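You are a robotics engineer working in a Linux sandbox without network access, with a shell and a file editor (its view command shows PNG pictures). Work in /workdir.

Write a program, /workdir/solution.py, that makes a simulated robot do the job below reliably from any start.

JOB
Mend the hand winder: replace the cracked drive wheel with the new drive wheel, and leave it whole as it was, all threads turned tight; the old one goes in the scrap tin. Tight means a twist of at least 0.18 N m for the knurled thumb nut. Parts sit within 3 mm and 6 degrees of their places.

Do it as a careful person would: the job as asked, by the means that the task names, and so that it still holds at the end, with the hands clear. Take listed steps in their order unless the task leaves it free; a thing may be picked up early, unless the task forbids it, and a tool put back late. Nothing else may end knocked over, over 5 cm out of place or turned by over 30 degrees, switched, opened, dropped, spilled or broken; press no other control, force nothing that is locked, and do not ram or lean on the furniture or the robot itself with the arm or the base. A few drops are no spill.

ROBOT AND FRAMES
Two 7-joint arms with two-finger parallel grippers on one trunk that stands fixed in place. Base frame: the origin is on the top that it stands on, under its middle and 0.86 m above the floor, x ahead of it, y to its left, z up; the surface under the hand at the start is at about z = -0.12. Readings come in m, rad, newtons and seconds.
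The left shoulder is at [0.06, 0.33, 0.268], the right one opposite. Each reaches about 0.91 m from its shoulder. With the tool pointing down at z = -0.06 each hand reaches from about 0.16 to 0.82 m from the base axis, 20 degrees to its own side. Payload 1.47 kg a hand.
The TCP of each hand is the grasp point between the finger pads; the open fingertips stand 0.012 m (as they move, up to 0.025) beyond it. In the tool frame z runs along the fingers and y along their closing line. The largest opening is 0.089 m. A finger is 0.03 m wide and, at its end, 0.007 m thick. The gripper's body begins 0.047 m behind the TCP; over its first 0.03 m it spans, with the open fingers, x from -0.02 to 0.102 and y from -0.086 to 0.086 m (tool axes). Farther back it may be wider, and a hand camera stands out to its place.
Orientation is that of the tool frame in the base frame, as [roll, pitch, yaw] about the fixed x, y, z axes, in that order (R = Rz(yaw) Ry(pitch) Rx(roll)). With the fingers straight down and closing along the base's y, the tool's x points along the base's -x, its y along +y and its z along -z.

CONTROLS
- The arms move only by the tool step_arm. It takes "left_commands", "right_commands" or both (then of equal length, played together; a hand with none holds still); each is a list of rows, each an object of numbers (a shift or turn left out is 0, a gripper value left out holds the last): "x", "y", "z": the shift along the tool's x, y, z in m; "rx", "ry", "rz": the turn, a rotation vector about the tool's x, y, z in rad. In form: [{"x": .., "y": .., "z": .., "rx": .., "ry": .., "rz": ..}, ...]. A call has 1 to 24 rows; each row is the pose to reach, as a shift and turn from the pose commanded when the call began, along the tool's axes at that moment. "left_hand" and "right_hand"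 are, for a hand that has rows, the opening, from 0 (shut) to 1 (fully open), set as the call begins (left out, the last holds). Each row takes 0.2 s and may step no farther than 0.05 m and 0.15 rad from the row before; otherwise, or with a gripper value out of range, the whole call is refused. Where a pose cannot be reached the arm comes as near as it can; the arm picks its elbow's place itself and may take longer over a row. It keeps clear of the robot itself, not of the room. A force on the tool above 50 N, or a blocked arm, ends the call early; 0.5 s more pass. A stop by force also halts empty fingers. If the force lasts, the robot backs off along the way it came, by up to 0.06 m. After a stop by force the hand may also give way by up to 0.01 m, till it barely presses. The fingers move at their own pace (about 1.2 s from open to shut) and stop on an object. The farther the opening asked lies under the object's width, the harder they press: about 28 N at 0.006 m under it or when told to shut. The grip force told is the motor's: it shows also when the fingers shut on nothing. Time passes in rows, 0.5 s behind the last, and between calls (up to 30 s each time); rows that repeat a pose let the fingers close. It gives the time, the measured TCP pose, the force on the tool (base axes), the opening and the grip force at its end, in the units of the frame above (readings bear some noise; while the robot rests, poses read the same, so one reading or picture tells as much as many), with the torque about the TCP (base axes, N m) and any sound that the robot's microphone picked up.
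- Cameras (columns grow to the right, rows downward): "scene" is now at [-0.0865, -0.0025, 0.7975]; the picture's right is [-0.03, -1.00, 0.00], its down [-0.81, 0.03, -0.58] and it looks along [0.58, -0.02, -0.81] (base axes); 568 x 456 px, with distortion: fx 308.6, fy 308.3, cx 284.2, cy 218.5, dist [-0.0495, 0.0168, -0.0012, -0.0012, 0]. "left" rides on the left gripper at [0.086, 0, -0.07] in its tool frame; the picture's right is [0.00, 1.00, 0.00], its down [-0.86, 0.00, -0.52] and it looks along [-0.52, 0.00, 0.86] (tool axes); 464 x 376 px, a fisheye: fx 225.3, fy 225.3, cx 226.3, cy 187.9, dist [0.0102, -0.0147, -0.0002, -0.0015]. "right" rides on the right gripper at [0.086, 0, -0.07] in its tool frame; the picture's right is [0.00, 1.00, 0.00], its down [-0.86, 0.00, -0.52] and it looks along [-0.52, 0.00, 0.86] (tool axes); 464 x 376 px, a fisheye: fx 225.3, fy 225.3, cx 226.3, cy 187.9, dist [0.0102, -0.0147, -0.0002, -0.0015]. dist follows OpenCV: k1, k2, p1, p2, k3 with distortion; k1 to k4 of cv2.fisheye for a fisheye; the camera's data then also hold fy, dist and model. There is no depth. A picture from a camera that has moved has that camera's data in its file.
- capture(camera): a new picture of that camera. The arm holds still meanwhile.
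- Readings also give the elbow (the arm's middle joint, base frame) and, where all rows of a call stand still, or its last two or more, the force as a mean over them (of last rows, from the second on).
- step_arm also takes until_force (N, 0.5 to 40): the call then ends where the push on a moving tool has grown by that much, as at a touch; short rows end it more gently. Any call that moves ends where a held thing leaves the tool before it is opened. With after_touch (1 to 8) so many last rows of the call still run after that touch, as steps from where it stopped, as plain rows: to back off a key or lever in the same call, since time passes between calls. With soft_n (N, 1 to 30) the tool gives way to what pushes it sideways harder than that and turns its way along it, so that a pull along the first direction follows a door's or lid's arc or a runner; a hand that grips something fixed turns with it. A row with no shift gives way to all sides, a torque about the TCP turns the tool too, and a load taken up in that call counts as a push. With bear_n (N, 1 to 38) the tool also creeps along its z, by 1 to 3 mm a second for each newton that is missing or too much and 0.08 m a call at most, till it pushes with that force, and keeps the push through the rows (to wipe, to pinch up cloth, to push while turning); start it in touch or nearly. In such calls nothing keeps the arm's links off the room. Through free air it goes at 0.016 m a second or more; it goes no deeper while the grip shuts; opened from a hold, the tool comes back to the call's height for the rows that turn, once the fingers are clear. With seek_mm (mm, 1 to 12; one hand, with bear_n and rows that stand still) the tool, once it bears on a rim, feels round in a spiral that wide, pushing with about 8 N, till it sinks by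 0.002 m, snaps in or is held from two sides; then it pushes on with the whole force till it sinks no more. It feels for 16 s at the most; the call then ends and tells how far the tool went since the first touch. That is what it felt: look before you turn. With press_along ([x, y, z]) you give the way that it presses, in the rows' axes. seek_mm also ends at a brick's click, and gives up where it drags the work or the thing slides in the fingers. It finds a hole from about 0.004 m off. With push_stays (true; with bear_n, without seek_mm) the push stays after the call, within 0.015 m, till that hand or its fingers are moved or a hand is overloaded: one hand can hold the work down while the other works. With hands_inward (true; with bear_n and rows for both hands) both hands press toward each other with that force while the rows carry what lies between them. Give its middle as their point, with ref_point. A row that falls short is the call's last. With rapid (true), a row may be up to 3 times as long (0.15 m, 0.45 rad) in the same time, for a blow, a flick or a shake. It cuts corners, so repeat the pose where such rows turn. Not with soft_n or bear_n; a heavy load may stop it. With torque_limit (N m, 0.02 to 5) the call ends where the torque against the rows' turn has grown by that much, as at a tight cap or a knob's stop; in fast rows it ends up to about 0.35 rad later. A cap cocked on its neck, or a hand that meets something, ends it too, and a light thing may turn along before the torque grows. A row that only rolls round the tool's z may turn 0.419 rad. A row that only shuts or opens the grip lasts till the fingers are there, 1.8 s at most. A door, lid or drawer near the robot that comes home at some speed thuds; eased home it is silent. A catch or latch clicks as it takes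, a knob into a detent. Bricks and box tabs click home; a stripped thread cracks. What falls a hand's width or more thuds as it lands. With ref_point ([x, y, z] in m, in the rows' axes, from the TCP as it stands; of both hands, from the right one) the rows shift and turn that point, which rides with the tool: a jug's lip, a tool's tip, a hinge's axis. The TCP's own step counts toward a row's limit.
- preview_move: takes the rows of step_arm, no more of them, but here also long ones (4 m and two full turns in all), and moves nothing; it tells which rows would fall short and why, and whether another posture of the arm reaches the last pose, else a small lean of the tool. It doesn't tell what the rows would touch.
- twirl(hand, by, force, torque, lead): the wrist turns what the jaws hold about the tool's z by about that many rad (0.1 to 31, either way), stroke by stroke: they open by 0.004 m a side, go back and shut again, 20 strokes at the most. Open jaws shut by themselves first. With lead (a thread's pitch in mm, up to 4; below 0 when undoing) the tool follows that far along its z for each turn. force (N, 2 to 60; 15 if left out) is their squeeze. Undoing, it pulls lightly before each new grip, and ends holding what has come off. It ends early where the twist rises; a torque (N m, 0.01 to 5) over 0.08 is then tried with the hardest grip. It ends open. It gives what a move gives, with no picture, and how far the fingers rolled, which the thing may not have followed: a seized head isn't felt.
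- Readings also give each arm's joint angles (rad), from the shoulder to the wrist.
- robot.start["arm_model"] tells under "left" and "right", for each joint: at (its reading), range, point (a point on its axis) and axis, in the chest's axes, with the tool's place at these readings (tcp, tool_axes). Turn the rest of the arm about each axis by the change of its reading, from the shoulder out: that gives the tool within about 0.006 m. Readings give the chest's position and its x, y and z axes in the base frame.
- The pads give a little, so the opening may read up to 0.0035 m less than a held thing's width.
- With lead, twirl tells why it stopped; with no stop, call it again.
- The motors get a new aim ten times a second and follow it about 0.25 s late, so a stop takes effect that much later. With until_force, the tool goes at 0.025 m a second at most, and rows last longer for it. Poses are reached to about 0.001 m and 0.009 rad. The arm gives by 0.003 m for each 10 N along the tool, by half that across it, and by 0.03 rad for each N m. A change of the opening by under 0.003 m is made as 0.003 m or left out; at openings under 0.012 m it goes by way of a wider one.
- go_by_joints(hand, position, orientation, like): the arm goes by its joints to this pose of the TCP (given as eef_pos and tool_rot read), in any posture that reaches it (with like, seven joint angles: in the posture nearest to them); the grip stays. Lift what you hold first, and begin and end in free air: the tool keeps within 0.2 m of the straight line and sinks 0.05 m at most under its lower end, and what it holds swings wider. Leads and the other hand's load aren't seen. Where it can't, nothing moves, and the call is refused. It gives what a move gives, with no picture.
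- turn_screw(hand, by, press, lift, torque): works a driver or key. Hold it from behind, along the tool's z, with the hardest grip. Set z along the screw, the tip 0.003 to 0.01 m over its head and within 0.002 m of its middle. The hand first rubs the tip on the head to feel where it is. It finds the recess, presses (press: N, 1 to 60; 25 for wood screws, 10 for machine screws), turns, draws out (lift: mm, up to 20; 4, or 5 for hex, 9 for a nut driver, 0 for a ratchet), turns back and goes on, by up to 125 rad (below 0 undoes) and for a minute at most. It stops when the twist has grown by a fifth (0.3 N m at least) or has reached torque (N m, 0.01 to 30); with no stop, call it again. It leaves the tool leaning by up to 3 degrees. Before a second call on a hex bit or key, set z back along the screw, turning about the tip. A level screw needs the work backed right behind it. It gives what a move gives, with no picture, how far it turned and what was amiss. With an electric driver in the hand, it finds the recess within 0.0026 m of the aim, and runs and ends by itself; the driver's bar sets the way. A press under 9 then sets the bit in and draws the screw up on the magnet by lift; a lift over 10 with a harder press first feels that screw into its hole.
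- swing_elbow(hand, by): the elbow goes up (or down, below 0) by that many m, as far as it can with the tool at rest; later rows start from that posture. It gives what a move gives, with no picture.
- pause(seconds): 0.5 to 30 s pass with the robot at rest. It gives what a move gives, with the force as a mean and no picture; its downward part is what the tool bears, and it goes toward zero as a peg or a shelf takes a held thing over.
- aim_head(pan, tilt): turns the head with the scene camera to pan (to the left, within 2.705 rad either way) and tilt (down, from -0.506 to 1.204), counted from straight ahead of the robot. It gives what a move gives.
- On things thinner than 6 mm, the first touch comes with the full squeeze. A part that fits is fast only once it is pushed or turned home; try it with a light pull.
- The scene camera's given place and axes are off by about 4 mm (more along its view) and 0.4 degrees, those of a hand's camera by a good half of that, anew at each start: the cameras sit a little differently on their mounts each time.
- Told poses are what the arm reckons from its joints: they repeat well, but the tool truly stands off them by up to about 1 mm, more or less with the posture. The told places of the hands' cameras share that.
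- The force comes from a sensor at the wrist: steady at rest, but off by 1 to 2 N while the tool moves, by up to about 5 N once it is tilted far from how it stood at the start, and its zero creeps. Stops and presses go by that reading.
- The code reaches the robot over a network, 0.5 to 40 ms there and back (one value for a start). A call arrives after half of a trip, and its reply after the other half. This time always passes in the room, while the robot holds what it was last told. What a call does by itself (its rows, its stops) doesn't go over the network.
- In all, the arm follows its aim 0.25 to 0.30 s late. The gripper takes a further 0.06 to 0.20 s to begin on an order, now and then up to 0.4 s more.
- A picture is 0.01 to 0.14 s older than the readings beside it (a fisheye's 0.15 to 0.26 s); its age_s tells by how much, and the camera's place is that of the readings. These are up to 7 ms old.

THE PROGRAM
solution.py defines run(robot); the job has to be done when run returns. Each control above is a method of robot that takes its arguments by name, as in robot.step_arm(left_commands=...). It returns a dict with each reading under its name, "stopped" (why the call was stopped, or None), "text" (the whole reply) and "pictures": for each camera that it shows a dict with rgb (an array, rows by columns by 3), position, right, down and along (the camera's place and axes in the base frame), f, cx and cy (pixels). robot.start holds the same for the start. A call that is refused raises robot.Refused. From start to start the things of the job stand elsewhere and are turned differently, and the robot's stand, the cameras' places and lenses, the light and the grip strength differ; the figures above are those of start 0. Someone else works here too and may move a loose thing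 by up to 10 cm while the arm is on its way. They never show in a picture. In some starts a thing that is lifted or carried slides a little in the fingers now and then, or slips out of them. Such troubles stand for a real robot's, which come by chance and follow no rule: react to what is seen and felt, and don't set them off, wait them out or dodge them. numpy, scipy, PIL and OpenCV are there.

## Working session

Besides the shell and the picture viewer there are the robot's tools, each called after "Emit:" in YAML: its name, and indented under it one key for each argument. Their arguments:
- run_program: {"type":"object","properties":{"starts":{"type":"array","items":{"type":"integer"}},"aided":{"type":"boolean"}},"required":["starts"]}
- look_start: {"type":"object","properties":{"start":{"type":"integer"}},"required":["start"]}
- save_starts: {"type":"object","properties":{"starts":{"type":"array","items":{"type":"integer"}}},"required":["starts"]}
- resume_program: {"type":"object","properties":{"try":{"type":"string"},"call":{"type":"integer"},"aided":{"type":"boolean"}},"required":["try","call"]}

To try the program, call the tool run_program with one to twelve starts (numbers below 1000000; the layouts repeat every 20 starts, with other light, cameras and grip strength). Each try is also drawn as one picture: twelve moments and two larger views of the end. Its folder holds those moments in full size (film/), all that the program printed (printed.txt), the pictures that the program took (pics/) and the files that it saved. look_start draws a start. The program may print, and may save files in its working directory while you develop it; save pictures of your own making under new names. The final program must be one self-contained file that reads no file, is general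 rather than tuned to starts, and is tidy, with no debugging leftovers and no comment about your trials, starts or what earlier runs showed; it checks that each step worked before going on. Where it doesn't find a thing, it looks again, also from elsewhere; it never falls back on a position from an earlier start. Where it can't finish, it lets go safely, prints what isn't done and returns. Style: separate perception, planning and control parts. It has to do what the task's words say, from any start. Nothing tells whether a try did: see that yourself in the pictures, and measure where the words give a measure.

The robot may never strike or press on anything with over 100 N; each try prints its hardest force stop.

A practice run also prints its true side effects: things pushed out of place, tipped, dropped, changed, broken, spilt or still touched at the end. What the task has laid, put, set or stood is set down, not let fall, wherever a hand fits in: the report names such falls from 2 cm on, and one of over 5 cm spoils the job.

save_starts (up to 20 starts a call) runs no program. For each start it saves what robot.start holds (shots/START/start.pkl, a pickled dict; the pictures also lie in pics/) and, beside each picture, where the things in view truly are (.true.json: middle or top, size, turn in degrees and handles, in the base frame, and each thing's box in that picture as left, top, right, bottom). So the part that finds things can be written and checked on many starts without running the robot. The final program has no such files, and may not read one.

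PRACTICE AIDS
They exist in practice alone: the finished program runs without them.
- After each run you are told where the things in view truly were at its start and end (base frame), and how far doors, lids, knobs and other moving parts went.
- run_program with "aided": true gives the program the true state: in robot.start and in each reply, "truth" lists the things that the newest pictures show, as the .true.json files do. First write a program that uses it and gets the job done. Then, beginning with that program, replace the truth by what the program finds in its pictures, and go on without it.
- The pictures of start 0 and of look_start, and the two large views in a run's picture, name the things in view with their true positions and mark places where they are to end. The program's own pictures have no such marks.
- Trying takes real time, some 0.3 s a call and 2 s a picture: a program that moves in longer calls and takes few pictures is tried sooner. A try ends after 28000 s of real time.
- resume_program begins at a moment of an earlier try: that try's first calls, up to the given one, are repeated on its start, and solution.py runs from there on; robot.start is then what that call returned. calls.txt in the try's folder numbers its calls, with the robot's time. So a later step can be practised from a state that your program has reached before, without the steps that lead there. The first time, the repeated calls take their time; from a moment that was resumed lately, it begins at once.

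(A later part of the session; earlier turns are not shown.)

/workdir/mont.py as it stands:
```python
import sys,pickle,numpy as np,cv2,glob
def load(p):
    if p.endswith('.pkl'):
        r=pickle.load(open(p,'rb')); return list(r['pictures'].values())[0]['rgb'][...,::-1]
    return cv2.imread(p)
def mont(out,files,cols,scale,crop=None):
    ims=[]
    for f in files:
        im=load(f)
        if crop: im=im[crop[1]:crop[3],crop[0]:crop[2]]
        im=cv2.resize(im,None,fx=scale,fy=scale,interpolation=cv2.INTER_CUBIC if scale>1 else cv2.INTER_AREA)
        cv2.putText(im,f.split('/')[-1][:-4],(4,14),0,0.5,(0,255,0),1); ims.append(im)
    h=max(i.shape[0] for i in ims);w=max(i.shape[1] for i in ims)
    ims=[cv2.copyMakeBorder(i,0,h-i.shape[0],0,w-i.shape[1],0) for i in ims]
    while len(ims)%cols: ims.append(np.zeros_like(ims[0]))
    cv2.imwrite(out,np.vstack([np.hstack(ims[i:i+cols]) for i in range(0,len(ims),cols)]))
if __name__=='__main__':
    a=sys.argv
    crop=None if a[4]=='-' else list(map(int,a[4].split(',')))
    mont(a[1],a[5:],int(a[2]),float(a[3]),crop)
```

Emit:
run_program:
  starts: [2]
  aided: true

```text
start 2: the program ran to its end; ended at 16 s after 17 calls; force stops 0; side effects: wd core is still touched; picture: runs/004_start2/film.png
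truly, at the start (base frame, m): large flywheel middle [0.382, 0.129, 0.05], turned -90.0 degrees; drive wheel middle [0.33, -0.121, 0.034], turned -56.0 degrees; bridge plate middle [0.382, 0.1, 0.052], turned -90.0 degrees; winding core middle [0.382, 0.072, 0.089], turned -90.0 degrees; knurled thumb nut middle [0.382, 0.19, 0.064], turned -90.0 degrees; knurled thumb nut middle [0.382, 0.01, 0.064], turned -90.0 degrees; hand crank middle [0.382, 0.129, 0.077], turned -90.0 degrees; scrap tin top [0.457, -0.15, 0.012], turned -90.0 degrees; scrap tin middle [0.457, -0.15, 0.022], turned -90.0 degrees; hand winder leaflet middle [0.642, 0.1, 0.133], turned -90.0 degrees; winder base middle [0.382, 0.1, 0.037], turned -90.0 degrees; mending board middle [0.372, 0.1, 0.004], turned -90.0 degrees; blue napkin middle [0.464, 0.525, 0.02], its own corners [[0.387, 0.591, 0.004], [0.379, 0.444, 0.006], [0.542, 0.441, 0.004], [0.545, 0.609, 0.022]], 41% lying open; napkin tray middle [0.377, 0.525, 0.02], turned -90.0 degrees; red napkin middle [0.287, 0.522, 0.022], its own corners [[0.207, 0.609, 0.004], [0.227, 0.441, 0.021], [0.373, 0.445, 0.006], [0.367, 0.602, 0.004]], 40% lying open
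truly, at the end (base frame, m): large flywheel middle [0.382, 0.129, 0.05], turned -90.0 degrees; drive wheel middle [0.33, -0.121, 0.034], turned -56.0 degrees; bridge plate middle [0.382, 0.1, 0.052], turned -90.0 degrees; winding core middle [0.384, 0.072, 0.125], turned -90.0 degrees; knurled thumb nut middle [0.382, 0.19, 0.064], turned -90.0 degrees; knurled thumb nut middle [0.382, 0.01, 0.064], turned -90.0 degrees; hand crank middle [0.382, 0.129, 0.077], turned -90.0 degrees; cracked drive wheel middle [0.382, 0.072, 0.052], turned -90.0 degrees; scrap tin top [0.457, -0.15, 0.012], turned -90.0 degrees; winder base middle [0.382, 0.1, 0.037], turned -90.0 degrees; mending board middle [0.372, 0.1, 0.004], turned -90.0 degrees; hand winder leaflet middle [0.642, 0.1, 0.133], turned -90.0 degrees; scrap tin middle [0.457, -0.15, 0.022], turned -90.0 degrees
t=9.0 p=[0.3826, 0.0719, 0.11] rot=[3.136, -0.003, -1.576] F=[0.0, 0.1, 0.2] T=[-0.02, 0.05, 0.0] gap=0.0285 gf=28.0 stop=None
t=9.8 p=[0.3815, 0.0717, 0.1112] rot=[-3.138, -0.003, -1.576] F=[0.3, 0.2, 0.3] T=[-0.03, 0.05, 0.0] gap=0.0285 gf=28.1 stop=None
t=10.5 p=[0.3818, 0.0719, 0.1121] rot=[3.138, 0.004, -1.569] F=[0.3, 0.3, -0.4] T=[-0.08, 0.06, 0.0] gap=0.0285 gf=28.4 stop=None
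t=11.4 p=[0.3821, 0.0725, 0.1138] rot=[3.14, 0.002, -1.567] F=[-0.7, -0.2, -0.5] T=[-0.07, 0.02, 0.0] gap=0.0285 gf=27.5 stop=None
t=12.1 p=[0.3819, 0.0715, 0.116] rot=[-3.137, -0.007, -1.569] F=[-0.2, 0.4, 0.1] T=[-0.02, 0.04, 0.0] gap=0.0285 gf=27.8 stop=None
t=12.8 p=[0.3821, 0.0726, 0.1186] rot=[3.138, 0.002, -1.569] F=[-0.1, -0.1, -0.1] T=[-0.03, 0.03, 0.0] gap=0.0285 gf=28.6 stop=None
t=13.6 p=[0.382, 0.0714, 0.123] rot=[-3.138, 0.003, -1.575] F=[0.3, 0.1, -0.2] T=[-0.01, 0.06, 0.01] gap=0.0285 gf=27.7 stop=None
t=14.3 p=[0.3825, 0.0725, 0.1284] rot=[-3.138, 0.002, -1.575] F=[0.2, 0.3, -0.2] T=[-0.05, 0.04, -0.01] gap=0.0285 gf=28.3 stop=None
t=15.1 p=[0.3815, 0.0714, 0.1349] rot=[3.136, 0.002, -1.565] F=[0.2, 0.1, -0.4] T=[-0.01, 0.03, 0.0] gap=0.0285 gf=27.8 stop=None
t=15.8 p=[0.3826, 0.0727, 0.1456] rot=[-3.138, -0.005, -1.571] F=[0.2, 0.1, 0.4] T=[-0.01, 0.01, -0.01] gap=0.0285 gf=27.5 stop=None
      winding core [0.384, 0.072, 0.125] -90.0 0
      cracked drive wheel [0.382, 0.072, 0.052] -90.0 0
      winder base [0.382, 0.1, 0.037] -90.0 0
taken
```

```bash
cd /workdir; cat > explib.py <<'E'
import numpy as np, pickle
from scipy.spatial.transform import Rotation as Rot
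def Rz(a): return Rot.from_euler('z',a).as_matrix()
def Ry(a): return Rot.from_euler('y',a).as_matrix()
def Rx(a): return Rot.from_euler('x',a).as_matrix()
DOWN=np.diag([-1.,1,-1])
class Arm:
    def __init__(s,robot,hand,st):
        s.r=robot;s.h=hand;s.st=st; s.sync()
    def sync(s): s.cp=s.p;s.cR=s.R
    def upd(s,r):
        s.st['last']={**s.st['last'],**r}; return s.st['last']
    @property
    def p(s): return np.array(s.st['last'][s.h+'_eef_pos'])
    @property
    def R(s): return Rot.from_euler('xyz',s.st['last'][s.h+'_tool_rot']).as_matrix()
    def go(s,p,R=None,step=0.04,rstep=0.12,grip=None,**kw):
        p=np.array(p,float)
        for it in range(10):
            R0=s.cR;p0=s.cp
            if R is None: R=R0
            d=R0.T@(p-p0); rv=Rot.from_matrix(R0.T@R).as_rotvec()
            n=max(1,int(np.ceil(max(np.linalg.norm(d)/step,np.linalg.norm(rv)/rstep))))
            m=min(n,24)
            rows=[dict(zip(['x','y','z','rx','ry','rz'],map(float,np.r_[d,rv]*k/n))) for k in range(1,m+1)]
            a={s.h+'_commands':rows}
            if grip is not None: a[s.h+'_hand']=grip
            r=s.upd(s.r.step_arm(**a,**kw))
            s.cp=p0+R0@d*m/n; s.cR=R0@Rot.from_rotvec(rv*m/n).as_matrix()
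            if r['stopped']: s.sync()
            if n<=24 or r['stopped']: break
        if r['stopped']: print('stopped',r['stopped'])
        return r
    def grip(s,gap,**kw):
        return s.upd(s.r.step_arm(**{s.h+'_commands':[{}],s.h+'_hand':float(min(1,gap/0.0888))},**kw))
    def cap(s,name=None,cam=None):
        r=s.upd(s.r.capture(camera=cam or s.h))
        if name: pickle.dump(r,open(name+'.pkl','wb'))
        return r
def brief(r,h):
    return f"t={r['time']} p={r[h+'_eef_pos']} rot={r[h+'_tool_rot']} F={r[h+'_contact_force']} T={r[h+'_wrist_torque']} gap={r[h+'_finger_gap']} gf={r[h+'_grip_force']} stop={r['stopped']}"
def extra(r):
    return ' | '.join(l for l in r['text'].split('\n') if not any(l.startswith(k) for k in ['time','left_','right_','chest','head pan']))
def tr(r,*names):
    for t in r.get('truth',[]):
        if any(n in t['name'] for n in names) and 'centre' in t: print('     ',t['name'],t['centre'],t['yaw'],t['tilt'])
E
cat > exp3.py <<'E'
def run(robot):
    st={'last':robot.start}
    L=Arm(robot,'left',st);Rr=Arm(robot,'right',st)
    Rr.go([0.33,-0.25,0.28],DOWN)
    R=Rz(np.pi/2)@DOWN
    # right camera looks along +y, a little upward
    Rr.go([0.35,-0.12,0.22],Rx(1.2)@Rz(np.pi/2)@DOWN); print(brief(st['last'],'right'),extra(st['last']))
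    def show(name,dz):
        L.go([0.35,0.1,0.26],R)
        L.go([0.35,0.03,0.26+dz],Rx(-0.9)@R); Rr.cap(name)
        L.go([0.35,0.1,0.26],R)
    def place(p):
        L.go([p[0],p[1],0.2],R); L.go([p[0],p[1],p[2]+0.006],R)
        r=L.go([p[0],p[1],p[2]-0.006],R,step=0.002,until_force=3); print('place',brief(r,'left'))
        L.grip(r['left_finger_gap']+0.02); L.go([p[0],p[1],0.2],R)
    L.go([0.382,0.072,0.20],R,grip=0.6)
    L.go([0.382,0.072,0.11],R)
    r=L.grip(0.0); print(brief(r,'left'))
    L.go([0.382,0.072,0.20],R); L.cap('nocore')
    show('core_u',0)
    place([0.27,0.33,0.06])
    L.go([0.382,0.129,0.20],R,grip=0.85); L.cap('k0')
    L.go([0.382,0.129,0.083],R); L.cap('k1')
    r=L.grip(0.0); print(brief(r,'left')); L.cap('k2')
    for z in [0.085,0.088,0.092,0.098,0.11]:
        r=L.go([0.382,0.129,z],R); print(brief(r,'left'))
    L.go([0.382,0.129,0.20],R); r=L.cap('k3'); tr(r,'crank','base','fly')
    show('crank_u',-0.02)
    place([0.27,0.24,0.033])
    L.go([0.382,0.10,0.15],R,grip=1); r=L.cap('bare'); tr(r,'crank','base','core')
    L.go([0.382,0.19,0.15],R,grip=0.45)
    L.go([0.382,0.19,0.084],R); L.cap('n1')
    r=L.grip(0.0); print(brief(r,'left')); L.cap('n2')
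    print(r['text'])
E
cat explib.py exp3.py > solution.py
```

```text
(no output)
```

Emit:
run_program:
  starts: [2]
  aided: true

```text
start 2: the program ran to its end; ended at 53 s after 45 calls; force stops 0; side effects: wd nut l is still touched; picture: runs/005_start2/film.png
truly, at the start (base frame, m): large flywheel middle [0.382, 0.129, 0.05], turned -90.0 degrees; drive wheel middle [0.33, -0.121, 0.034], turned -56.0 degrees; bridge plate middle [0.382, 0.1, 0.052], turned -90.0 degrees; winding core middle [0.382, 0.072, 0.089], turned -90.0 degrees; knurled thumb nut middle [0.382, 0.19, 0.064], turned -90.0 degrees; knurled thumb nut middle [0.382, 0.01, 0.064], turned -90.0 degrees; hand crank middle [0.382, 0.129, 0.077], turned -90.0 degrees; scrap tin top [0.457, -0.15, 0.012], turned -90.0 degrees; scrap tin middle [0.457, -0.15, 0.022], turned -90.0 degrees; hand winder leaflet middle [0.642, 0.1, 0.133], turned -90.0 degrees; winder base middle [0.382, 0.1, 0.037], turned -90.0 degrees; mending board middle [0.372, 0.1, 0.004], turned -90.0 degrees; blue napkin middle [0.464, 0.525, 0.02], its own corners [[0.387, 0.591, 0.004], [0.379, 0.444, 0.006], [0.542, 0.441, 0.004], [0.545, 0.609, 0.022]], 41% lying open; napkin tray middle [0.377, 0.525, 0.02], turned -90.0 degrees; red napkin middle [0.287, 0.522, 0.022], its own corners [[0.207, 0.609, 0.004], [0.227, 0.441, 0.021], [0.373, 0.445, 0.006], [0.367, 0.602, 0.004]], 40% lying open
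truly, at the end (base frame, m): large flywheel middle [0.382, 0.129, 0.05], turned -90.0 degrees; drive wheel middle [0.33, -0.121, 0.034], turned -56.0 degrees; bridge plate middle [0.382, 0.1, 0.052], turned -90.0 degrees; winding core middle [0.27, 0.33, 0.039], turned -90.0 degrees; knurled thumb nut middle [0.382, 0.19, 0.064], turned -90.0 degrees; knurled thumb nut middle [0.382, 0.01, 0.064], turned -90.0 degrees; hand crank middle [0.27, 0.239, 0.027], turned -90.0 degrees; cracked drive wheel middle [0.382, 0.072, 0.052], turned -90.0 degrees; scrap tin top [0.457, -0.15, 0.012], turned -90.0 degrees; winder base middle [0.382, 0.1, 0.037], turned -90.0 degrees; mending board middle [0.372, 0.1, 0.004], turned -90.0 degrees; scrap tin middle [0.457, -0.15, 0.022], turned -90.0 degrees; hand winder leaflet middle [0.642, 0.1, 0.133], turned -90.0 degrees; napkin tray middle [0.377, 0.525, 0.02], turned -90.0 degrees; red napkin middle [0.287, 0.522, 0.022], its own corners [[0.207, 0.609, 0.004], [0.227, 0.441, 0.021], [0.373, 0.445, 0.006], [0.367, 0.602, 0.004]], 40% lying open; blue napkin middle [0.464, 0.525, 0.02], its own corners [[0.387, 0.591, 0.004], [0.379, 0.444, 0.006], [0.542, 0.441, 0.004], [0.545, 0.609, 0.022]], 41% lying open
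1] F=[0.1, 0.5, 0.6] T=[-0.07, 0.03, 0.0] gap=0.0541 gf=26.9 stop=None
t=30.8 p=[0.3815, 0.13, 0.0844] rot=[3.14, -0.003, -1.571] F=[0.1, 0.3, -1.8] T=[-0.05, 0.01, -0.01] gap=0.0541 gf=27.1 stop=None
t=31.5 p=[0.3813, 0.1295, 0.0873] rot=[3.14, -0.003, -1.571] F=[0.0, 0.1, -2.0] T=[0.0, 0.03, 0.0] gap=0.0541 gf=26.5 stop=None
t=32.3 p=[0.3813, 0.1299, 0.0911] rot=[3.14, -0.003, -1.571] F=[0.3, 0.0, -3.5] T=[-0.05, -0.02, -0.01] gap=0.0541 gf=27.0 stop=None
t=33.0 p=[0.3814, 0.1299, 0.099] rot=[3.14, -0.003, -1.571] F=[0.1, 0.1, -0.4] T=[-0.01, 0.03, -0.01] gap=0.0541 gf=27.2 stop=None
t=33.7 p=[0.382, 0.1296, 0.1102] rot=[3.14, -0.003, -1.571] F=[0.4, 0.1, -0.2] T=[-0.01, 0.05, 0.0] gap=0.0541 gf=26.3 stop=None
      large flywheel [0.382, 0.129, 0.05] -90.0 0
      hand crank [0.382, 0.129, 0.193] -90.0 0
      winder base [0.382, 0.1, 0.037] -90.0 0
stopped stopped in row 5 (left hand): the force on the tool changed by as much as was asked; the commanded pose now lies on the row's line, as far along as the tool got
place t=45.1 p=[0.2699, 0.2401, 0.033] rot=[3.138, -0.004, -1.571] F=[-0.2, 0.7, 0.7] T=[-0.03, 0.02, 0.02] gap=0.0541 gf=27.2 stop=stopped in row 5 (left hand): the force on the tool changed by as much as was asked; the commanded pose now lies on the row's line, as far along as the tool got
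      winding core [0.27, 0.33, 0.039] -90.0 0
      hand crank [0.27, 0.239, 0.027] -90.0 0
      winder base [0.382, 0.1, 0.037] -90.0 0
t=52.9 p=[0.3812, 0.1901, 0.0842] rot=[3.14, 0.002, -1.569] F=[-1.4, 0.0, 0.5] T=[-0.03, 0.04, 0.01] gap=0.0256 gf=27.8 stop=None
time: 52.9
left_eef_pos: [0.3812, 0.1901, 0.0842]
left_tool_rot: [3.14, 0.002, -1.569]
left_contact_force: [-1.4, 0.0, 0.5]
left_mean force: [-0.45, 0.16, 0.21]
left_wrist_torque: [-0.03, 0.04, 0.01]
left_finger_gap: 0.0256
left_grip_force: 27.8
left_joint angles: [-1.969, 0.183, 2.356, 2.653, -0.222, 0.634, -0.993]
left_elbow: [0.088, 0.3599, 0.5631]
right_eef_pos: [0.3436, -0.1575, 0.2389]
right_tool_rot: [2.819, 0.841, -2.264]
right_contact_force: [0.2, -0.2, -0.4]
right_mean force: [0.19, -0.06, -0.35]
right_wrist_torque: [0.04, 0.0, 0.02]
right_finger_gap: 0.0888
right_grip_force: 0.0
right_joint angles: [1.4, -2.021, -1.253, 2.859, -1.227, 1.218, -3.06]
right_elbow: [0.063, -0.6048, 0.1551]
left joints allow a turn about the tool's z of: [2.618, -4.189]
chest position: [-0.0001, 0.0, 0.268]
chest axes: [[1.0, 0.0, 0.0], [0.0, 1.0, 0.0], [0.0, 0.0, 1.0]]
head pan, tilt: [-0.023, 1.009]
```

```bash
cd /workdir; R=runs/005_start2; head -5 $R/printed.txt | cut -c1-900; python3 mont.py v/a.png 3 1.5 50,30,410,330 $R/{core_u,crank_u,nocore,k1,k3,bare,n1,n2}.pkl
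```

```text
t=4.7 p=[0.3438, -0.1574, 0.2391] rot=[2.821, 0.841, -2.264] F=[0.4, 0.1, -0.6] T=[0.06, 0.01, 0.05] gap=0.0888 gf=0.1 stop=None right hand out of reach, approached as far as the arm can: row 12 (row 12: joint 2, 7 at its end (1 is at the shoulder); short by 0.006 m and 0.087 rad) | right joints allow a turn about the tool's z of: [6.283, 0.0]
t=10.5 p=[0.3824, 0.0716, 0.1097] rot=[-3.14, 0.0, -1.571] F=[0.1, 0.1, 0.5] T=[-0.02, 0.04, 0.0] gap=0.0285 gf=27.6 stop=None
stopped stopped in row 5 (left hand): the force on the tool changed by as much as was asked; the commanded pose now lies on the row's line, as far along as the tool got
place t=22.6 p=[0.2705, 0.3297, 0.0602] rot=[-3.14, 0.002, -1.572] F=[0.3, 0.2, 0.7] T=[-0.03, 0.05, 0.0] gap=0.0285 gf=27.9 stop=stopped in row 5 (left hand): the force on the tool changed by as much as was asked; the commanded pose now lies on the row's line, as far along as the tool got
t=30.0 p=[0.3817, 0.13, 0.0831] rot=[3.14, -0.003, -1.571] F=[0.1, 0.5, 0.6] T=[-0.07, 0.03, 0.0] gap=0.0541 gf=26.9 stop=None
```

View /workdir/v/a.png

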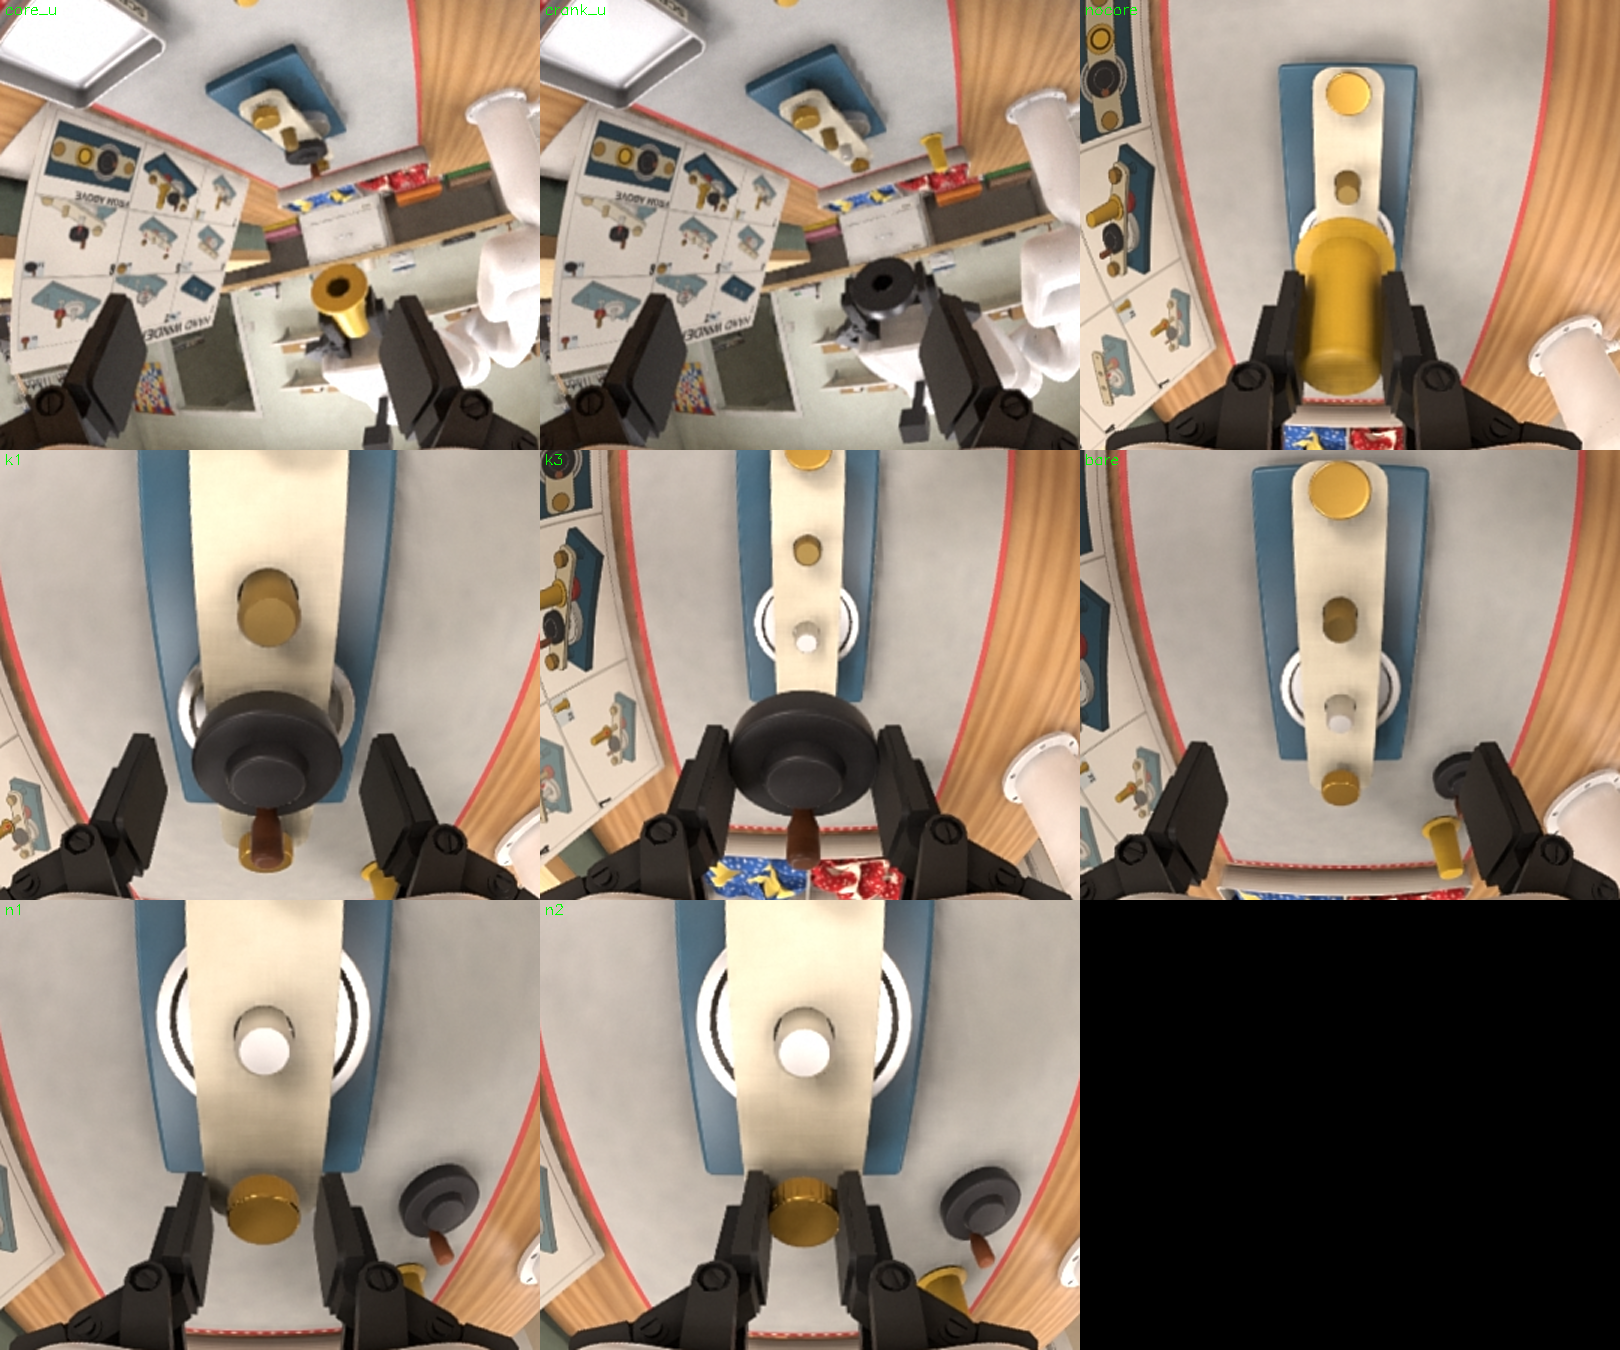

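```bash
cd /workdir; tail -3 runs/005_start2/calls.txt; cat > exp4.py <<'E'
def run(robot):
    st={'last':robot.start}
    print(robot.start.keys())
    L=Arm(robot,'left',st)
    for k in range(6):
        r=L.upd(robot.twirl(hand='left',by=-6.28,force=30,lead=-1.5)); print(brief(r,'left'),extra(r))
        r=L.cap(f't{k}'); tr(r,'nut','base')
        if r['left_grip_force']>5: break
E
cat explib.py exp4.py > solution.py
```

```text
43 51.5 s capture
44 52.9 s step_arm
45 52.9 s capture
```

Emit:
resume_program:
  try: "005_start2"
  call: 44
  aided: true

```text
start 2: the program ran to its end; ended at 242 s after 12 calls; force stops 0; side effects: none; picture: runs/006_start2/film.png
truly, at the start (base frame, m): large flywheel middle [0.382, 0.129, 0.05], turned -90.0 degrees; drive wheel middle [0.33, -0.121, 0.034], turned -56.0 degrees; bridge plate middle [0.382, 0.1, 0.052], turned -90.0 degrees; winding core middle [0.382, 0.072, 0.089], turned -90.0 degrees; knurled thumb nut middle [0.382, 0.19, 0.064], turned -90.0 degrees; knurled thumb nut middle [0.382, 0.01, 0.064], turned -90.0 degrees; hand crank middle [0.382, 0.129, 0.077], turned -90.0 degrees; scrap tin top [0.457, -0.15, 0.012], turned -90.0 degrees; scrap tin middle [0.457, -0.15, 0.022], turned -90.0 degrees; hand winder leaflet middle [0.642, 0.1, 0.133], turned -90.0 degrees; winder base middle [0.382, 0.1, 0.037], turned -90.0 degrees; mending board middle [0.372, 0.1, 0.004], turned -90.0 degrees; blue napkin middle [0.464, 0.525, 0.02], its own corners [[0.387, 0.591, 0.004], [0.379, 0.444, 0.006], [0.542, 0.441, 0.004], [0.545, 0.609, 0.022]], 41% lying open; napkin tray middle [0.377, 0.525, 0.02], turned -90.0 degrees; red napkin middle [0.287, 0.522, 0.022], its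 own corners [[0.207, 0.609, 0.004], [0.227, 0.441, 0.021], [0.373, 0.445, 0.006], [0.367, 0.602, 0.004]], 40% lying open
truly, at the end (base frame, m): large flywheel middle [0.382, 0.129, 0.05], turned -90.0 degrees; drive wheel middle [0.33, -0.121, 0.034], turned -56.0 degrees; bridge plate middle [0.382, 0.1, 0.052], turned -90.0 degrees; winding core middle [0.27, 0.33, 0.039], turned -90.0 degrees; knurled thumb nut middle [0.382, 0.19, 0.07], turned -90.0 degrees; knurled thumb nut middle [0.382, 0.01, 0.064], turned -90.0 degrees; hand crank middle [0.27, 0.239, 0.027], turned -90.0 degrees; cracked drive wheel middle [0.382, 0.071, 0.052], turned -90.0 degrees; scrap tin top [0.457, -0.15, 0.012], turned -90.0 degrees; winder base middle [0.382, 0.1, 0.037], turned -90.0 degrees; mending board middle [0.372, 0.1, 0.004], turned -90.0 degrees; scrap tin middle [0.457, -0.15, 0.022], turned -90.0 degrees; hand winder leaflet middle [0.642, 0.1, 0.133], turned -90.0 degrees; napkin tray middle [0.377, 0.525, 0.02], turned -90.0 degrees; red napkin middle [0.287, 0.522, 0.022], its own corners [[0.207, 0.609, 0.004], [0.227, 0.441, 0.021], [0.373, 0.445, 0.006], [0.367, 0.602, 0.004]], 40% lying open; blue napkin middle [0.464, 0.525, 0.02], its own corners [[0.387, 0.591, 0.004], [0.379, 0.444, 0.006], [0.542, 0.441, 0.004], [0.545, 0.609, 0.022]], 41% lying open
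dict_keys(['stopped', 'text', 'time', 'left_eef_pos', 'left_tool_rot', 'left_contact_force', 'left_mean force', 'left_wrist_torque', 'left_finger_gap', 'left_grip_force', 'left_joint angles', 'left_elbow', 'right_eef_pos', 'right_tool_rot', 'right_contact_force', 'right_mean force', 'right_wrist_torque', 'right_finger_gap', 'right_grip_force', 'right_joint angles', 'right_elbow', "left joints allow a turn about the tool's z of", 'chest position', 'chest axes', 'head pan, tilt', 'truth', 'pictures', 'arm_model'])
t=77.4 p=[0.3812, 0.1906, 0.0857] rot=[-3.136, 0.0, 1.564] F=[0.2, 0.4, 0.0] T=[-0.05, 0.01, 0.0] gap=0.0384 gf=0.0 stop=None fingers rolled: -6.283 | strokes: 3
      knurled thumb nut [0.382, 0.19, 0.065] -91.0 0
      knurled thumb nut [0.382, 0.01, 0.064] -90.0 0
      winder base [0.382, 0.1, 0.037] -90.0 0
t=110.4 p=[0.3811, 0.1896, 0.0866] rot=[3.14, 0.01, 1.564] F=[0.1, 0.2, 0.0] T=[-0.03, 0.0, 0.0] gap=0.0384 gf=0.1 stop=None fingers rolled: -6.283 | strokes: 3
      knurled thumb nut [0.382, 0.19, 0.066] -91.0 0
      knurled thumb nut [0.382, 0.01, 0.064] -90.0 0
      winder base [0.382, 0.1, 0.037] -90.0 0
t=143.3 p=[0.3809, 0.1897, 0.0881] rot=[3.131, 0.011, 1.561] F=[0.2, 0.0, -0.1] T=[0.0, 0.04, 0.0] gap=0.0384 gf=0.1 stop=None fingers rolled: -6.283 | strokes: 3
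      knurled thumb nut [0.382, 0.19, 0.067] -91.0 0
      knurled thumb nut [0.382, 0.01, 0.064] -90.0 0
      winder base [0.382, 0.1, 0.037] -90.0 0
t=176.2 p=[0.381, 0.1903, 0.089] rot=[3.135, 0.004, 1.566] F=[0.0, 0.0, 0.0] T=[-0.02, 0.0, 0.0] gap=0.0384 gf=0.2 stop=None fingers rolled: -6.283 | strokes: 3
      knurled thumb nut [0.382, 0.19, 0.068] -90.0 0
      knurled thumb nut [0.382, 0.01, 0.064] -90.0 0
      winder base [0.382, 0.1, 0.037] -90.0 0
t=208.8 p=[0.3808, 0.1894, 0.0901] rot=[3.14, -0.009, 1.569] F=[0.4, 0.4, -0.1] T=[-0.05, 0.06, -0.01] gap=0.0384 gf=0.1 stop=None fingers rolled: -6.283 | strokes: 3
      knurled thumb nut [0.382, 0.19, 0.069] -90.0 0
      knurled thumb nut [0.382, 0.01, 0.064] -90.0 0
      winder base [0.382, 0.1, 0.037] -90.0 0
t=241.7 p=[0.3812, 0.1891, 0.0913] rot=[-3.131, -0.009, 1.572] F=[0.5, -0.1, -0.3] T=[0.01, 0.06, -0.01] gap=0.0384 gf=0.0 stop=None fingers rolled: -6.283 | strokes: 3
      knurled thumb nut [0.382, 0.19, 0.07] -90.0 0
      knurled thumb nut [0.382, 0.01, 0.064] -90.0 0
      winder base [0.382, 0.1, 0.037] -90.0 0
```

```bash
cd /workdir; tail -3 runs/006_start2/calls.txt; cat > exp4.py <<'E'
def run(robot):
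    st={'last':robot.start}
    L=Arm(robot,'left',st)
    for k in range(6):
        r=L.upd(robot.twirl(hand='left',by=-6.28,force=30,lead=-1.0)); print(brief(r,'left'),extra(r))
        r=L.cap(f't{k}'); tr(r,'nut','base')
        if r['left_grip_force']>5: break
E
cat explib.py exp4.py > solution.py
```

```text
54 208.8 s capture
55 241.7 s twirl
56 241.7 s capture
```

Emit:
resume_program:
  try: "006_start2"
  call: 55
  aided: true

```text
start 2: the program ran to its end; ended at 541 s after 12 calls; force stops 0; side effects: none; picture: runs/007_start2/film.png
truly, at the start (base frame, m): large flywheel middle [0.382, 0.129, 0.05], turned -90.0 degrees; drive wheel middle [0.33, -0.121, 0.034], turned -56.0 degrees; bridge plate middle [0.382, 0.1, 0.052], turned -90.0 degrees; winding core middle [0.382, 0.072, 0.089], turned -90.0 degrees; knurled thumb nut middle [0.382, 0.19, 0.064], turned -90.0 degrees; knurled thumb nut middle [0.382, 0.01, 0.064], turned -90.0 degrees; hand crank middle [0.382, 0.129, 0.077], turned -90.0 degrees; scrap tin top [0.457, -0.15, 0.012], turned -90.0 degrees; scrap tin middle [0.457, -0.15, 0.022], turned -90.0 degrees; hand winder leaflet middle [0.642, 0.1, 0.133], turned -90.0 degrees; winder base middle [0.382, 0.1, 0.037], turned -90.0 degrees; mending board middle [0.372, 0.1, 0.004], turned -90.0 degrees; blue napkin middle [0.464, 0.525, 0.02], its own corners [[0.387, 0.591, 0.004], [0.379, 0.444, 0.006], [0.542, 0.441, 0.004], [0.545, 0.609, 0.022]], 41% lying open; napkin tray middle [0.377, 0.525, 0.02], turned -90.0 degrees; red napkin middle [0.287, 0.522, 0.022], its own corners [[0.207, 0.609, 0.004], [0.227, 0.441, 0.021], [0.373, 0.445, 0.006], [0.367, 0.602, 0.004]], 40% lying open
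truly, at the end (base frame, m): large flywheel middle [0.381, 0.129, 0.05], turned -90.0 degrees; drive wheel middle [0.33, -0.121, 0.034], turned -56.0 degrees; bridge plate middle [0.381, 0.1, 0.052], turned -90.0 degrees; winding core middle [0.27, 0.329, 0.039], turned -90.0 degrees; knurled thumb nut middle [0.381, 0.19, 0.07], turned -25.0 degrees; knurled thumb nut middle [0.382, 0.01, 0.064], turned -89.0 degrees; hand crank middle [0.27, 0.239, 0.027], turned -90.0 degrees; cracked drive wheel middle [0.382, 0.071, 0.052], turned -90.0 degrees; scrap tin top [0.457, -0.15, 0.012], turned -90.0 degrees; winder base middle [0.381, 0.1, 0.037], turned -90.0 degrees; mending board middle [0.372, 0.1, 0.004], turned -90.0 degrees; scrap tin middle [0.457, -0.15, 0.022], turned -90.0 degrees; hand winder leaflet middle [0.642, 0.1, 0.133], turned -90.0 degrees; napkin tray middle [0.377, 0.525, 0.02], turned -90.0 degrees; red napkin middle [0.287, 0.522, 0.022], its own corners [[0.207, 0.609, 0.004], [0.227, 0.441, 0.021], [0.373, 0.445, 0.006], [0.367, 0.602, 0.004]], 40% lying open; blue napkin middle [0.464, 0.525, 0.02], its own corners [[0.387, 0.591, 0.004], [0.379, 0.444, 0.006], [0.542, 0.441, 0.004], [0.545, 0.609, 0.022]], 41% lying open
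t=285.4 p=[0.3794, 0.1887, 0.0916] rot=[-3.136, 0.012, 0.522] F=[0.5, -0.1, -0.1] T=[0.01, 0.08, 0.0] gap=0.0381 gf=0.0 stop=None fingers rolled: -6.283 | strokes: 5
      knurled thumb nut [0.382, 0.19, 0.07] 121.0 0
      knurled thumb nut [0.382, 0.01, 0.064] -90.0 0
      winder base [0.382, 0.1, 0.037] -90.0 0
t=326.8 p=[0.3803, 0.1896, 0.0921] rot=[3.14, 0.017, 0.503] F=[0.0, -0.2, 0.0] T=[0.03, 0.0, -0.01] gap=0.0392 gf=0.1 stop=None fingers rolled: -6.283 | strokes: 4
      knurled thumb nut [0.382, 0.19, 0.07] 121.0 0
      knurled thumb nut [0.382, 0.01, 0.064] -90.0 0
      winder base [0.382, 0.1, 0.037] -90.0 0
t=408.9 p=[0.3807, 0.1897, 0.0928] rot=[-3.14, -0.019, -2.67] F=[0.3, 0.0, -0.2] T=[-0.01, 0.04, -0.01] gap=0.0392 gf=0.0 stop=None fingers rolled: -6.266 | strokes: 9
      knurled thumb nut [0.381, 0.19, 0.07] -26.0 0
      knurled thumb nut [0.382, 0.01, 0.064] -90.0 0
      winder base [0.382, 0.1, 0.037] -90.0 0
t=451.2 p=[0.3805, 0.1898, 0.0935] rot=[3.14, 0.021, 0.424] F=[0.7, 0.1, 0.0] T=[-0.03, 0.1, 0.0] gap=0.0387 gf=0.2 stop=None fingers rolled: -6.283 | strokes: 6
      knurled thumb nut [0.381, 0.19, 0.07] -25.0 0
      knurled thumb nut [0.382, 0.01, 0.064] -90.0 0
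      winder base [0.382, 0.1, 0.037] -90.0 0
t=496.0 p=[0.3804, 0.19, 0.0948] rot=[3.133, 0.021, 0.377] F=[0.6, 0.3, -0.3] T=[-0.04, 0.08, -0.01] gap=0.0397 gf=0.1 stop=None fingers rolled: -6.283 | strokes: 5
      knurled thumb nut [0.381, 0.19, 0.07] -25.0 0
      knurled thumb nut [0.382, 0.01, 0.064] -90.0 0
      winder base [0.382, 0.1, 0.037] -90.0 0
t=540.7 p=[0.3801, 0.1897, 0.0957] rot=[3.124, 0.019, 0.333] F=[0.7, 0.4, -0.5] T=[-0.07, 0.11, -0.01] gap=0.0387 gf=0.0 stop=None fingers rolled: -6.283 | strokes: 5
      knurled thumb nut [0.381, 0.19, 0.07] -25.0 0
      knurled thumb nut [0.382, 0.01, 0.064] -89.0 0
      winder base [0.381, 0.1, 0.037] -90.0 0
```

```bash
cd /workdir; cat >> explib.py <<'E'
def roll(A,ang,dz=0,step=0.415,**kw):
    n=int(np.ceil(abs(ang)/step))
    rows=[{'rz':float(ang*k/n),'z':float(dz*k/n)} for k in range(1,n+1)]
    r=A.upd(A.r.step_arm(**{A.h+'_commands':rows},**kw))
    if r['stopped']: A.sync()
    else:
        A.cp=A.cp+A.cR[:,2]*dz; A.cR=A.cR@Rz(ang)
    return r
E
cat > exp5.py <<'E'
def run(robot):
    st={'last':robot.start}
    L=Arm(robot,'left',st)
    L.cp=np.array([0.382,0.19,0.084]); L.cR=Rz(np.pi/2)@DOWN
    tot=0
    for k in range(9):
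        a=4.0 if k==0 else 5.9
        r=roll(L,-a,-a/6.283*0.001); tot+=a; print('turn',round(tot/6.283,2),brief(r,'left'),r['left_joint angles'][6],extra(r))
        if tot>5*6.28:
            p=L.cp.copy()
            r=L.go(p+[0,0,0.004],step=0.001,until_force=3); print('pull',brief(r,'left'),extra(r))
            r=L.cap(f't{k}'); tr(r,'nut','base')
            if not r['stopped'] and L.p[2]>p[2]+0.003:
                r=L.go(p+[0,0,0.03]); print('up',brief(r,'left'),extra(r)); r=L.cap(f'off'); tr(r,'nut','base'); break
            L.go(p)
        r=L.grip(0.034); print('open',brief(r,'left'))
        r=roll(L,5.9); print('back',brief(r,'left'))
        r=L.grip(0.0); print('shut',brief(r,'left'))
E
cat explib.py exp5.py > solution.py
```

```text
(no output)
```

Emit:
resume_program:
  try: "005_start2"
  call: 44
  aided: true

```text
start 2: the program ran to its end; ended at 116 s after 32 calls; force stops 0; side effects: wd nut l is still touched; picture: runs/008_start2/film.png
truly, at the start (base frame, m): large flywheel middle [0.382, 0.129, 0.05], turned -90.0 degrees; drive wheel middle [0.33, -0.121, 0.034], turned -56.0 degrees; bridge plate middle [0.382, 0.1, 0.052], turned -90.0 degrees; winding core middle [0.382, 0.072, 0.089], turned -90.0 degrees; knurled thumb nut middle [0.382, 0.19, 0.064], turned -90.0 degrees; knurled thumb nut middle [0.382, 0.01, 0.064], turned -90.0 degrees; hand crank middle [0.382, 0.129, 0.077], turned -90.0 degrees; scrap tin top [0.457, -0.15, 0.012], turned -90.0 degrees; scrap tin middle [0.457, -0.15, 0.022], turned -90.0 degrees; hand winder leaflet middle [0.642, 0.1, 0.133], turned -90.0 degrees; winder base middle [0.382, 0.1, 0.037], turned -90.0 degrees; mending board middle [0.372, 0.1, 0.004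], turned -90.0 degrees; blue napkin middle [0.464, 0.525, 0.02], its own corners [[0.387, 0.591, 0.004], [0.379, 0.444, 0.006], [0.542, 0.441, 0.004], [0.545, 0.609, 0.022]], 41% lying open; napkin tray middle [0.377, 0.525, 0.02], turned -90.0 degrees; red napkin middle [0.287, 0.522, 0.022], its own corners [[0.207, 0.609, 0.004], [0.227, 0.441, 0.021], [0.373, 0.445, 0.006], [0.367, 0.602, 0.004]], 40% lying open
truly, at the end (base frame, m): large flywheel middle [0.382, 0.129, 0.05], turned -90.0 degrees; drive wheel middle [0.33, -0.121, 0.034], turned -56.0 degrees; bridge plate middle [0.382, 0.1, 0.052], turned -90.0 degrees; winding core middle [0.27, 0.33, 0.039], turned -90.0 degrees; knurled thumb nut middle [0.382, 0.191, 0.099], turned 5.0 degrees; knurled thumb nut middle [0.382, 0.01, 0.064], turned -90.0 degrees; hand crank middle [0.27, 0.239, 0.027], turned -90.0 degrees; cracked drive wheel middle [0.382, 0.072, 0.052], turned -90.0 degrees; scrap tin top [0.457, -0.15, 0.012], turned -90.0 degrees; winder base middle [0.382, 0.1, 0.037], turned -90.0 degrees; mending board middle [0.372, 0.1, 0.004], turned -90.0 degrees; scrap tin middle [0.457, -0.15, 0.022], turned -90.0 degrees; hand winder leaflet middle [0.642, 0.1, 0.133], turned -90.0 degrees; napkin tray middle [0.377, 0.525, 0.02], turned -90.0 degrees; red napkin middle [0.287, 0.522, 0.022], its own corners [[0.207, 0.609, 0.004], [0.227, 0.441, 0.021], [0.373, 0.445, 0.006], [0.367, 0.602, 0.004]], 40% lying open; blue napkin middle [0.464, 0.525, 0.02], its own corners [[0.387, 0.591, 0.004], [0.379, 0.444, 0.006], [0.542, 0.441, 0.004], [0.545, 0.609, 0.022]], 41% lying open
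p=None
shut t=99.1 p=[0.3815, 0.1898, 0.088] rot=[-3.141, 0.002, 2.815] F=[0.6, 0.7, 0.6] T=[-0.04, 0.03, 0.0] gap=0.0256 gf=27.8 stop=None
turn 5.33 t=102.6 p=[0.3818, 0.1897, 0.0895] rot=[3.14, -0.002, 2.428] F=[0.3, 0.4, 0.3] T=[-0.04, 0.07, 0.02] gap=0.0256 gf=28.3 stop=None 2.929 left joints allow a turn about the tool's z of: [6.283, -0.175]
stopped stopped in row 3 (left hand): the force on the tool changed by as much as was asked; the commanded pose now lies on the row's line, as far along as the tool got
pull t=103.7 p=[0.3818, 0.1897, 0.0895] rot=[3.14, -0.002, 2.428] F=[0.0, 0.2, 0.0] T=[-0.01, 0.04, 0.01] gap=0.0256 gf=27.8 stop=stopped in row 3 (left hand): the force on the tool changed by as much as was asked; the commanded pose now lies on the row's line, as far along as the tool got left joints allow a turn about the tool's z of: [6.283, -0.175] | stopped in row 3 (left hand): the force on the tool changed by as much as was asked; the commanded pose now lies on the row's line, as far along as the tool got
      knurled thumb nut [0.382, 0.19, 0.069] 28.0 0
      knurled thumb nut [0.382, 0.01, 0.064] -90.0 0
      winder base [0.382, 0.1, 0.037] -90.0 0
open t=105.6 p=[0.3818, 0.1908, 0.0894] rot=[3.139, -0.002, 2.426] F=[0.3, 0.0, 0.0] T=[0.0, 0.04, 0.0] gap=0.0344 gf=0.1 stop=None
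back t=109.1 p=[0.382, 0.1906, 0.0892] rot=[3.138, 0.003, 2.808] F=[0.2, 0.2, 0.1] T=[-0.03, 0.02, 0.0] gap=0.0344 gf=0.0 stop=None
shut t=110.5 p=[0.3817, 0.1898, 0.0893] rot=[3.14, 0.004, 2.81] F=[-0.5, -2.3, 0.1] T=[-0.04, 0.03, -0.01] gap=0.0256 gf=27.8 stop=None
turn 6.27 t=114.0 p=[0.3819, 0.1899, 0.0904] rot=[3.141, -0.002, 2.435] F=[0.0, 0.4, 0.1] T=[-0.07, -0.01, 0.01] gap=0.0256 gf=27.5 stop=None 2.936 left joints allow a turn about the tool's z of: [6.283, -0.175]
pull t=115.5 p=[0.3818, 0.1902, 0.0938] rot=[3.142, -0.002, 2.431] F=[0.2, 0.1, -0.3] T=[-0.01, 0.03, 0.0] gap=0.0256 gf=27.5 stop=None left joints allow a turn about the tool's z of: [6.283, -0.175]
      knurled thumb nut [0.382, 0.191, 0.073] 5.0 0
      knurled thumb nut [0.382, 0.01, 0.064] -90.0 0
      winder base [0.382, 0.1, 0.037] -90.0 0
up t=116.3 p=[0.3815, 0.1907, 0.1199] rot=[3.142, -0.002, 2.431] F=[0.2, 0.2, -0.8] T=[-0.04, 0.02, 0.0] gap=0.0256 gf=28.2 stop=None left joints allow a turn about the tool's z of: [6.283, -0.175]
      knurled thumb nut [0.382, 0.191, 0.099] 5.0 0
      knurled thumb nut [0.382, 0.01, 0.064] -90.0 0
      winder base [0.382, 0.1, 0.037] -90.0 0
```

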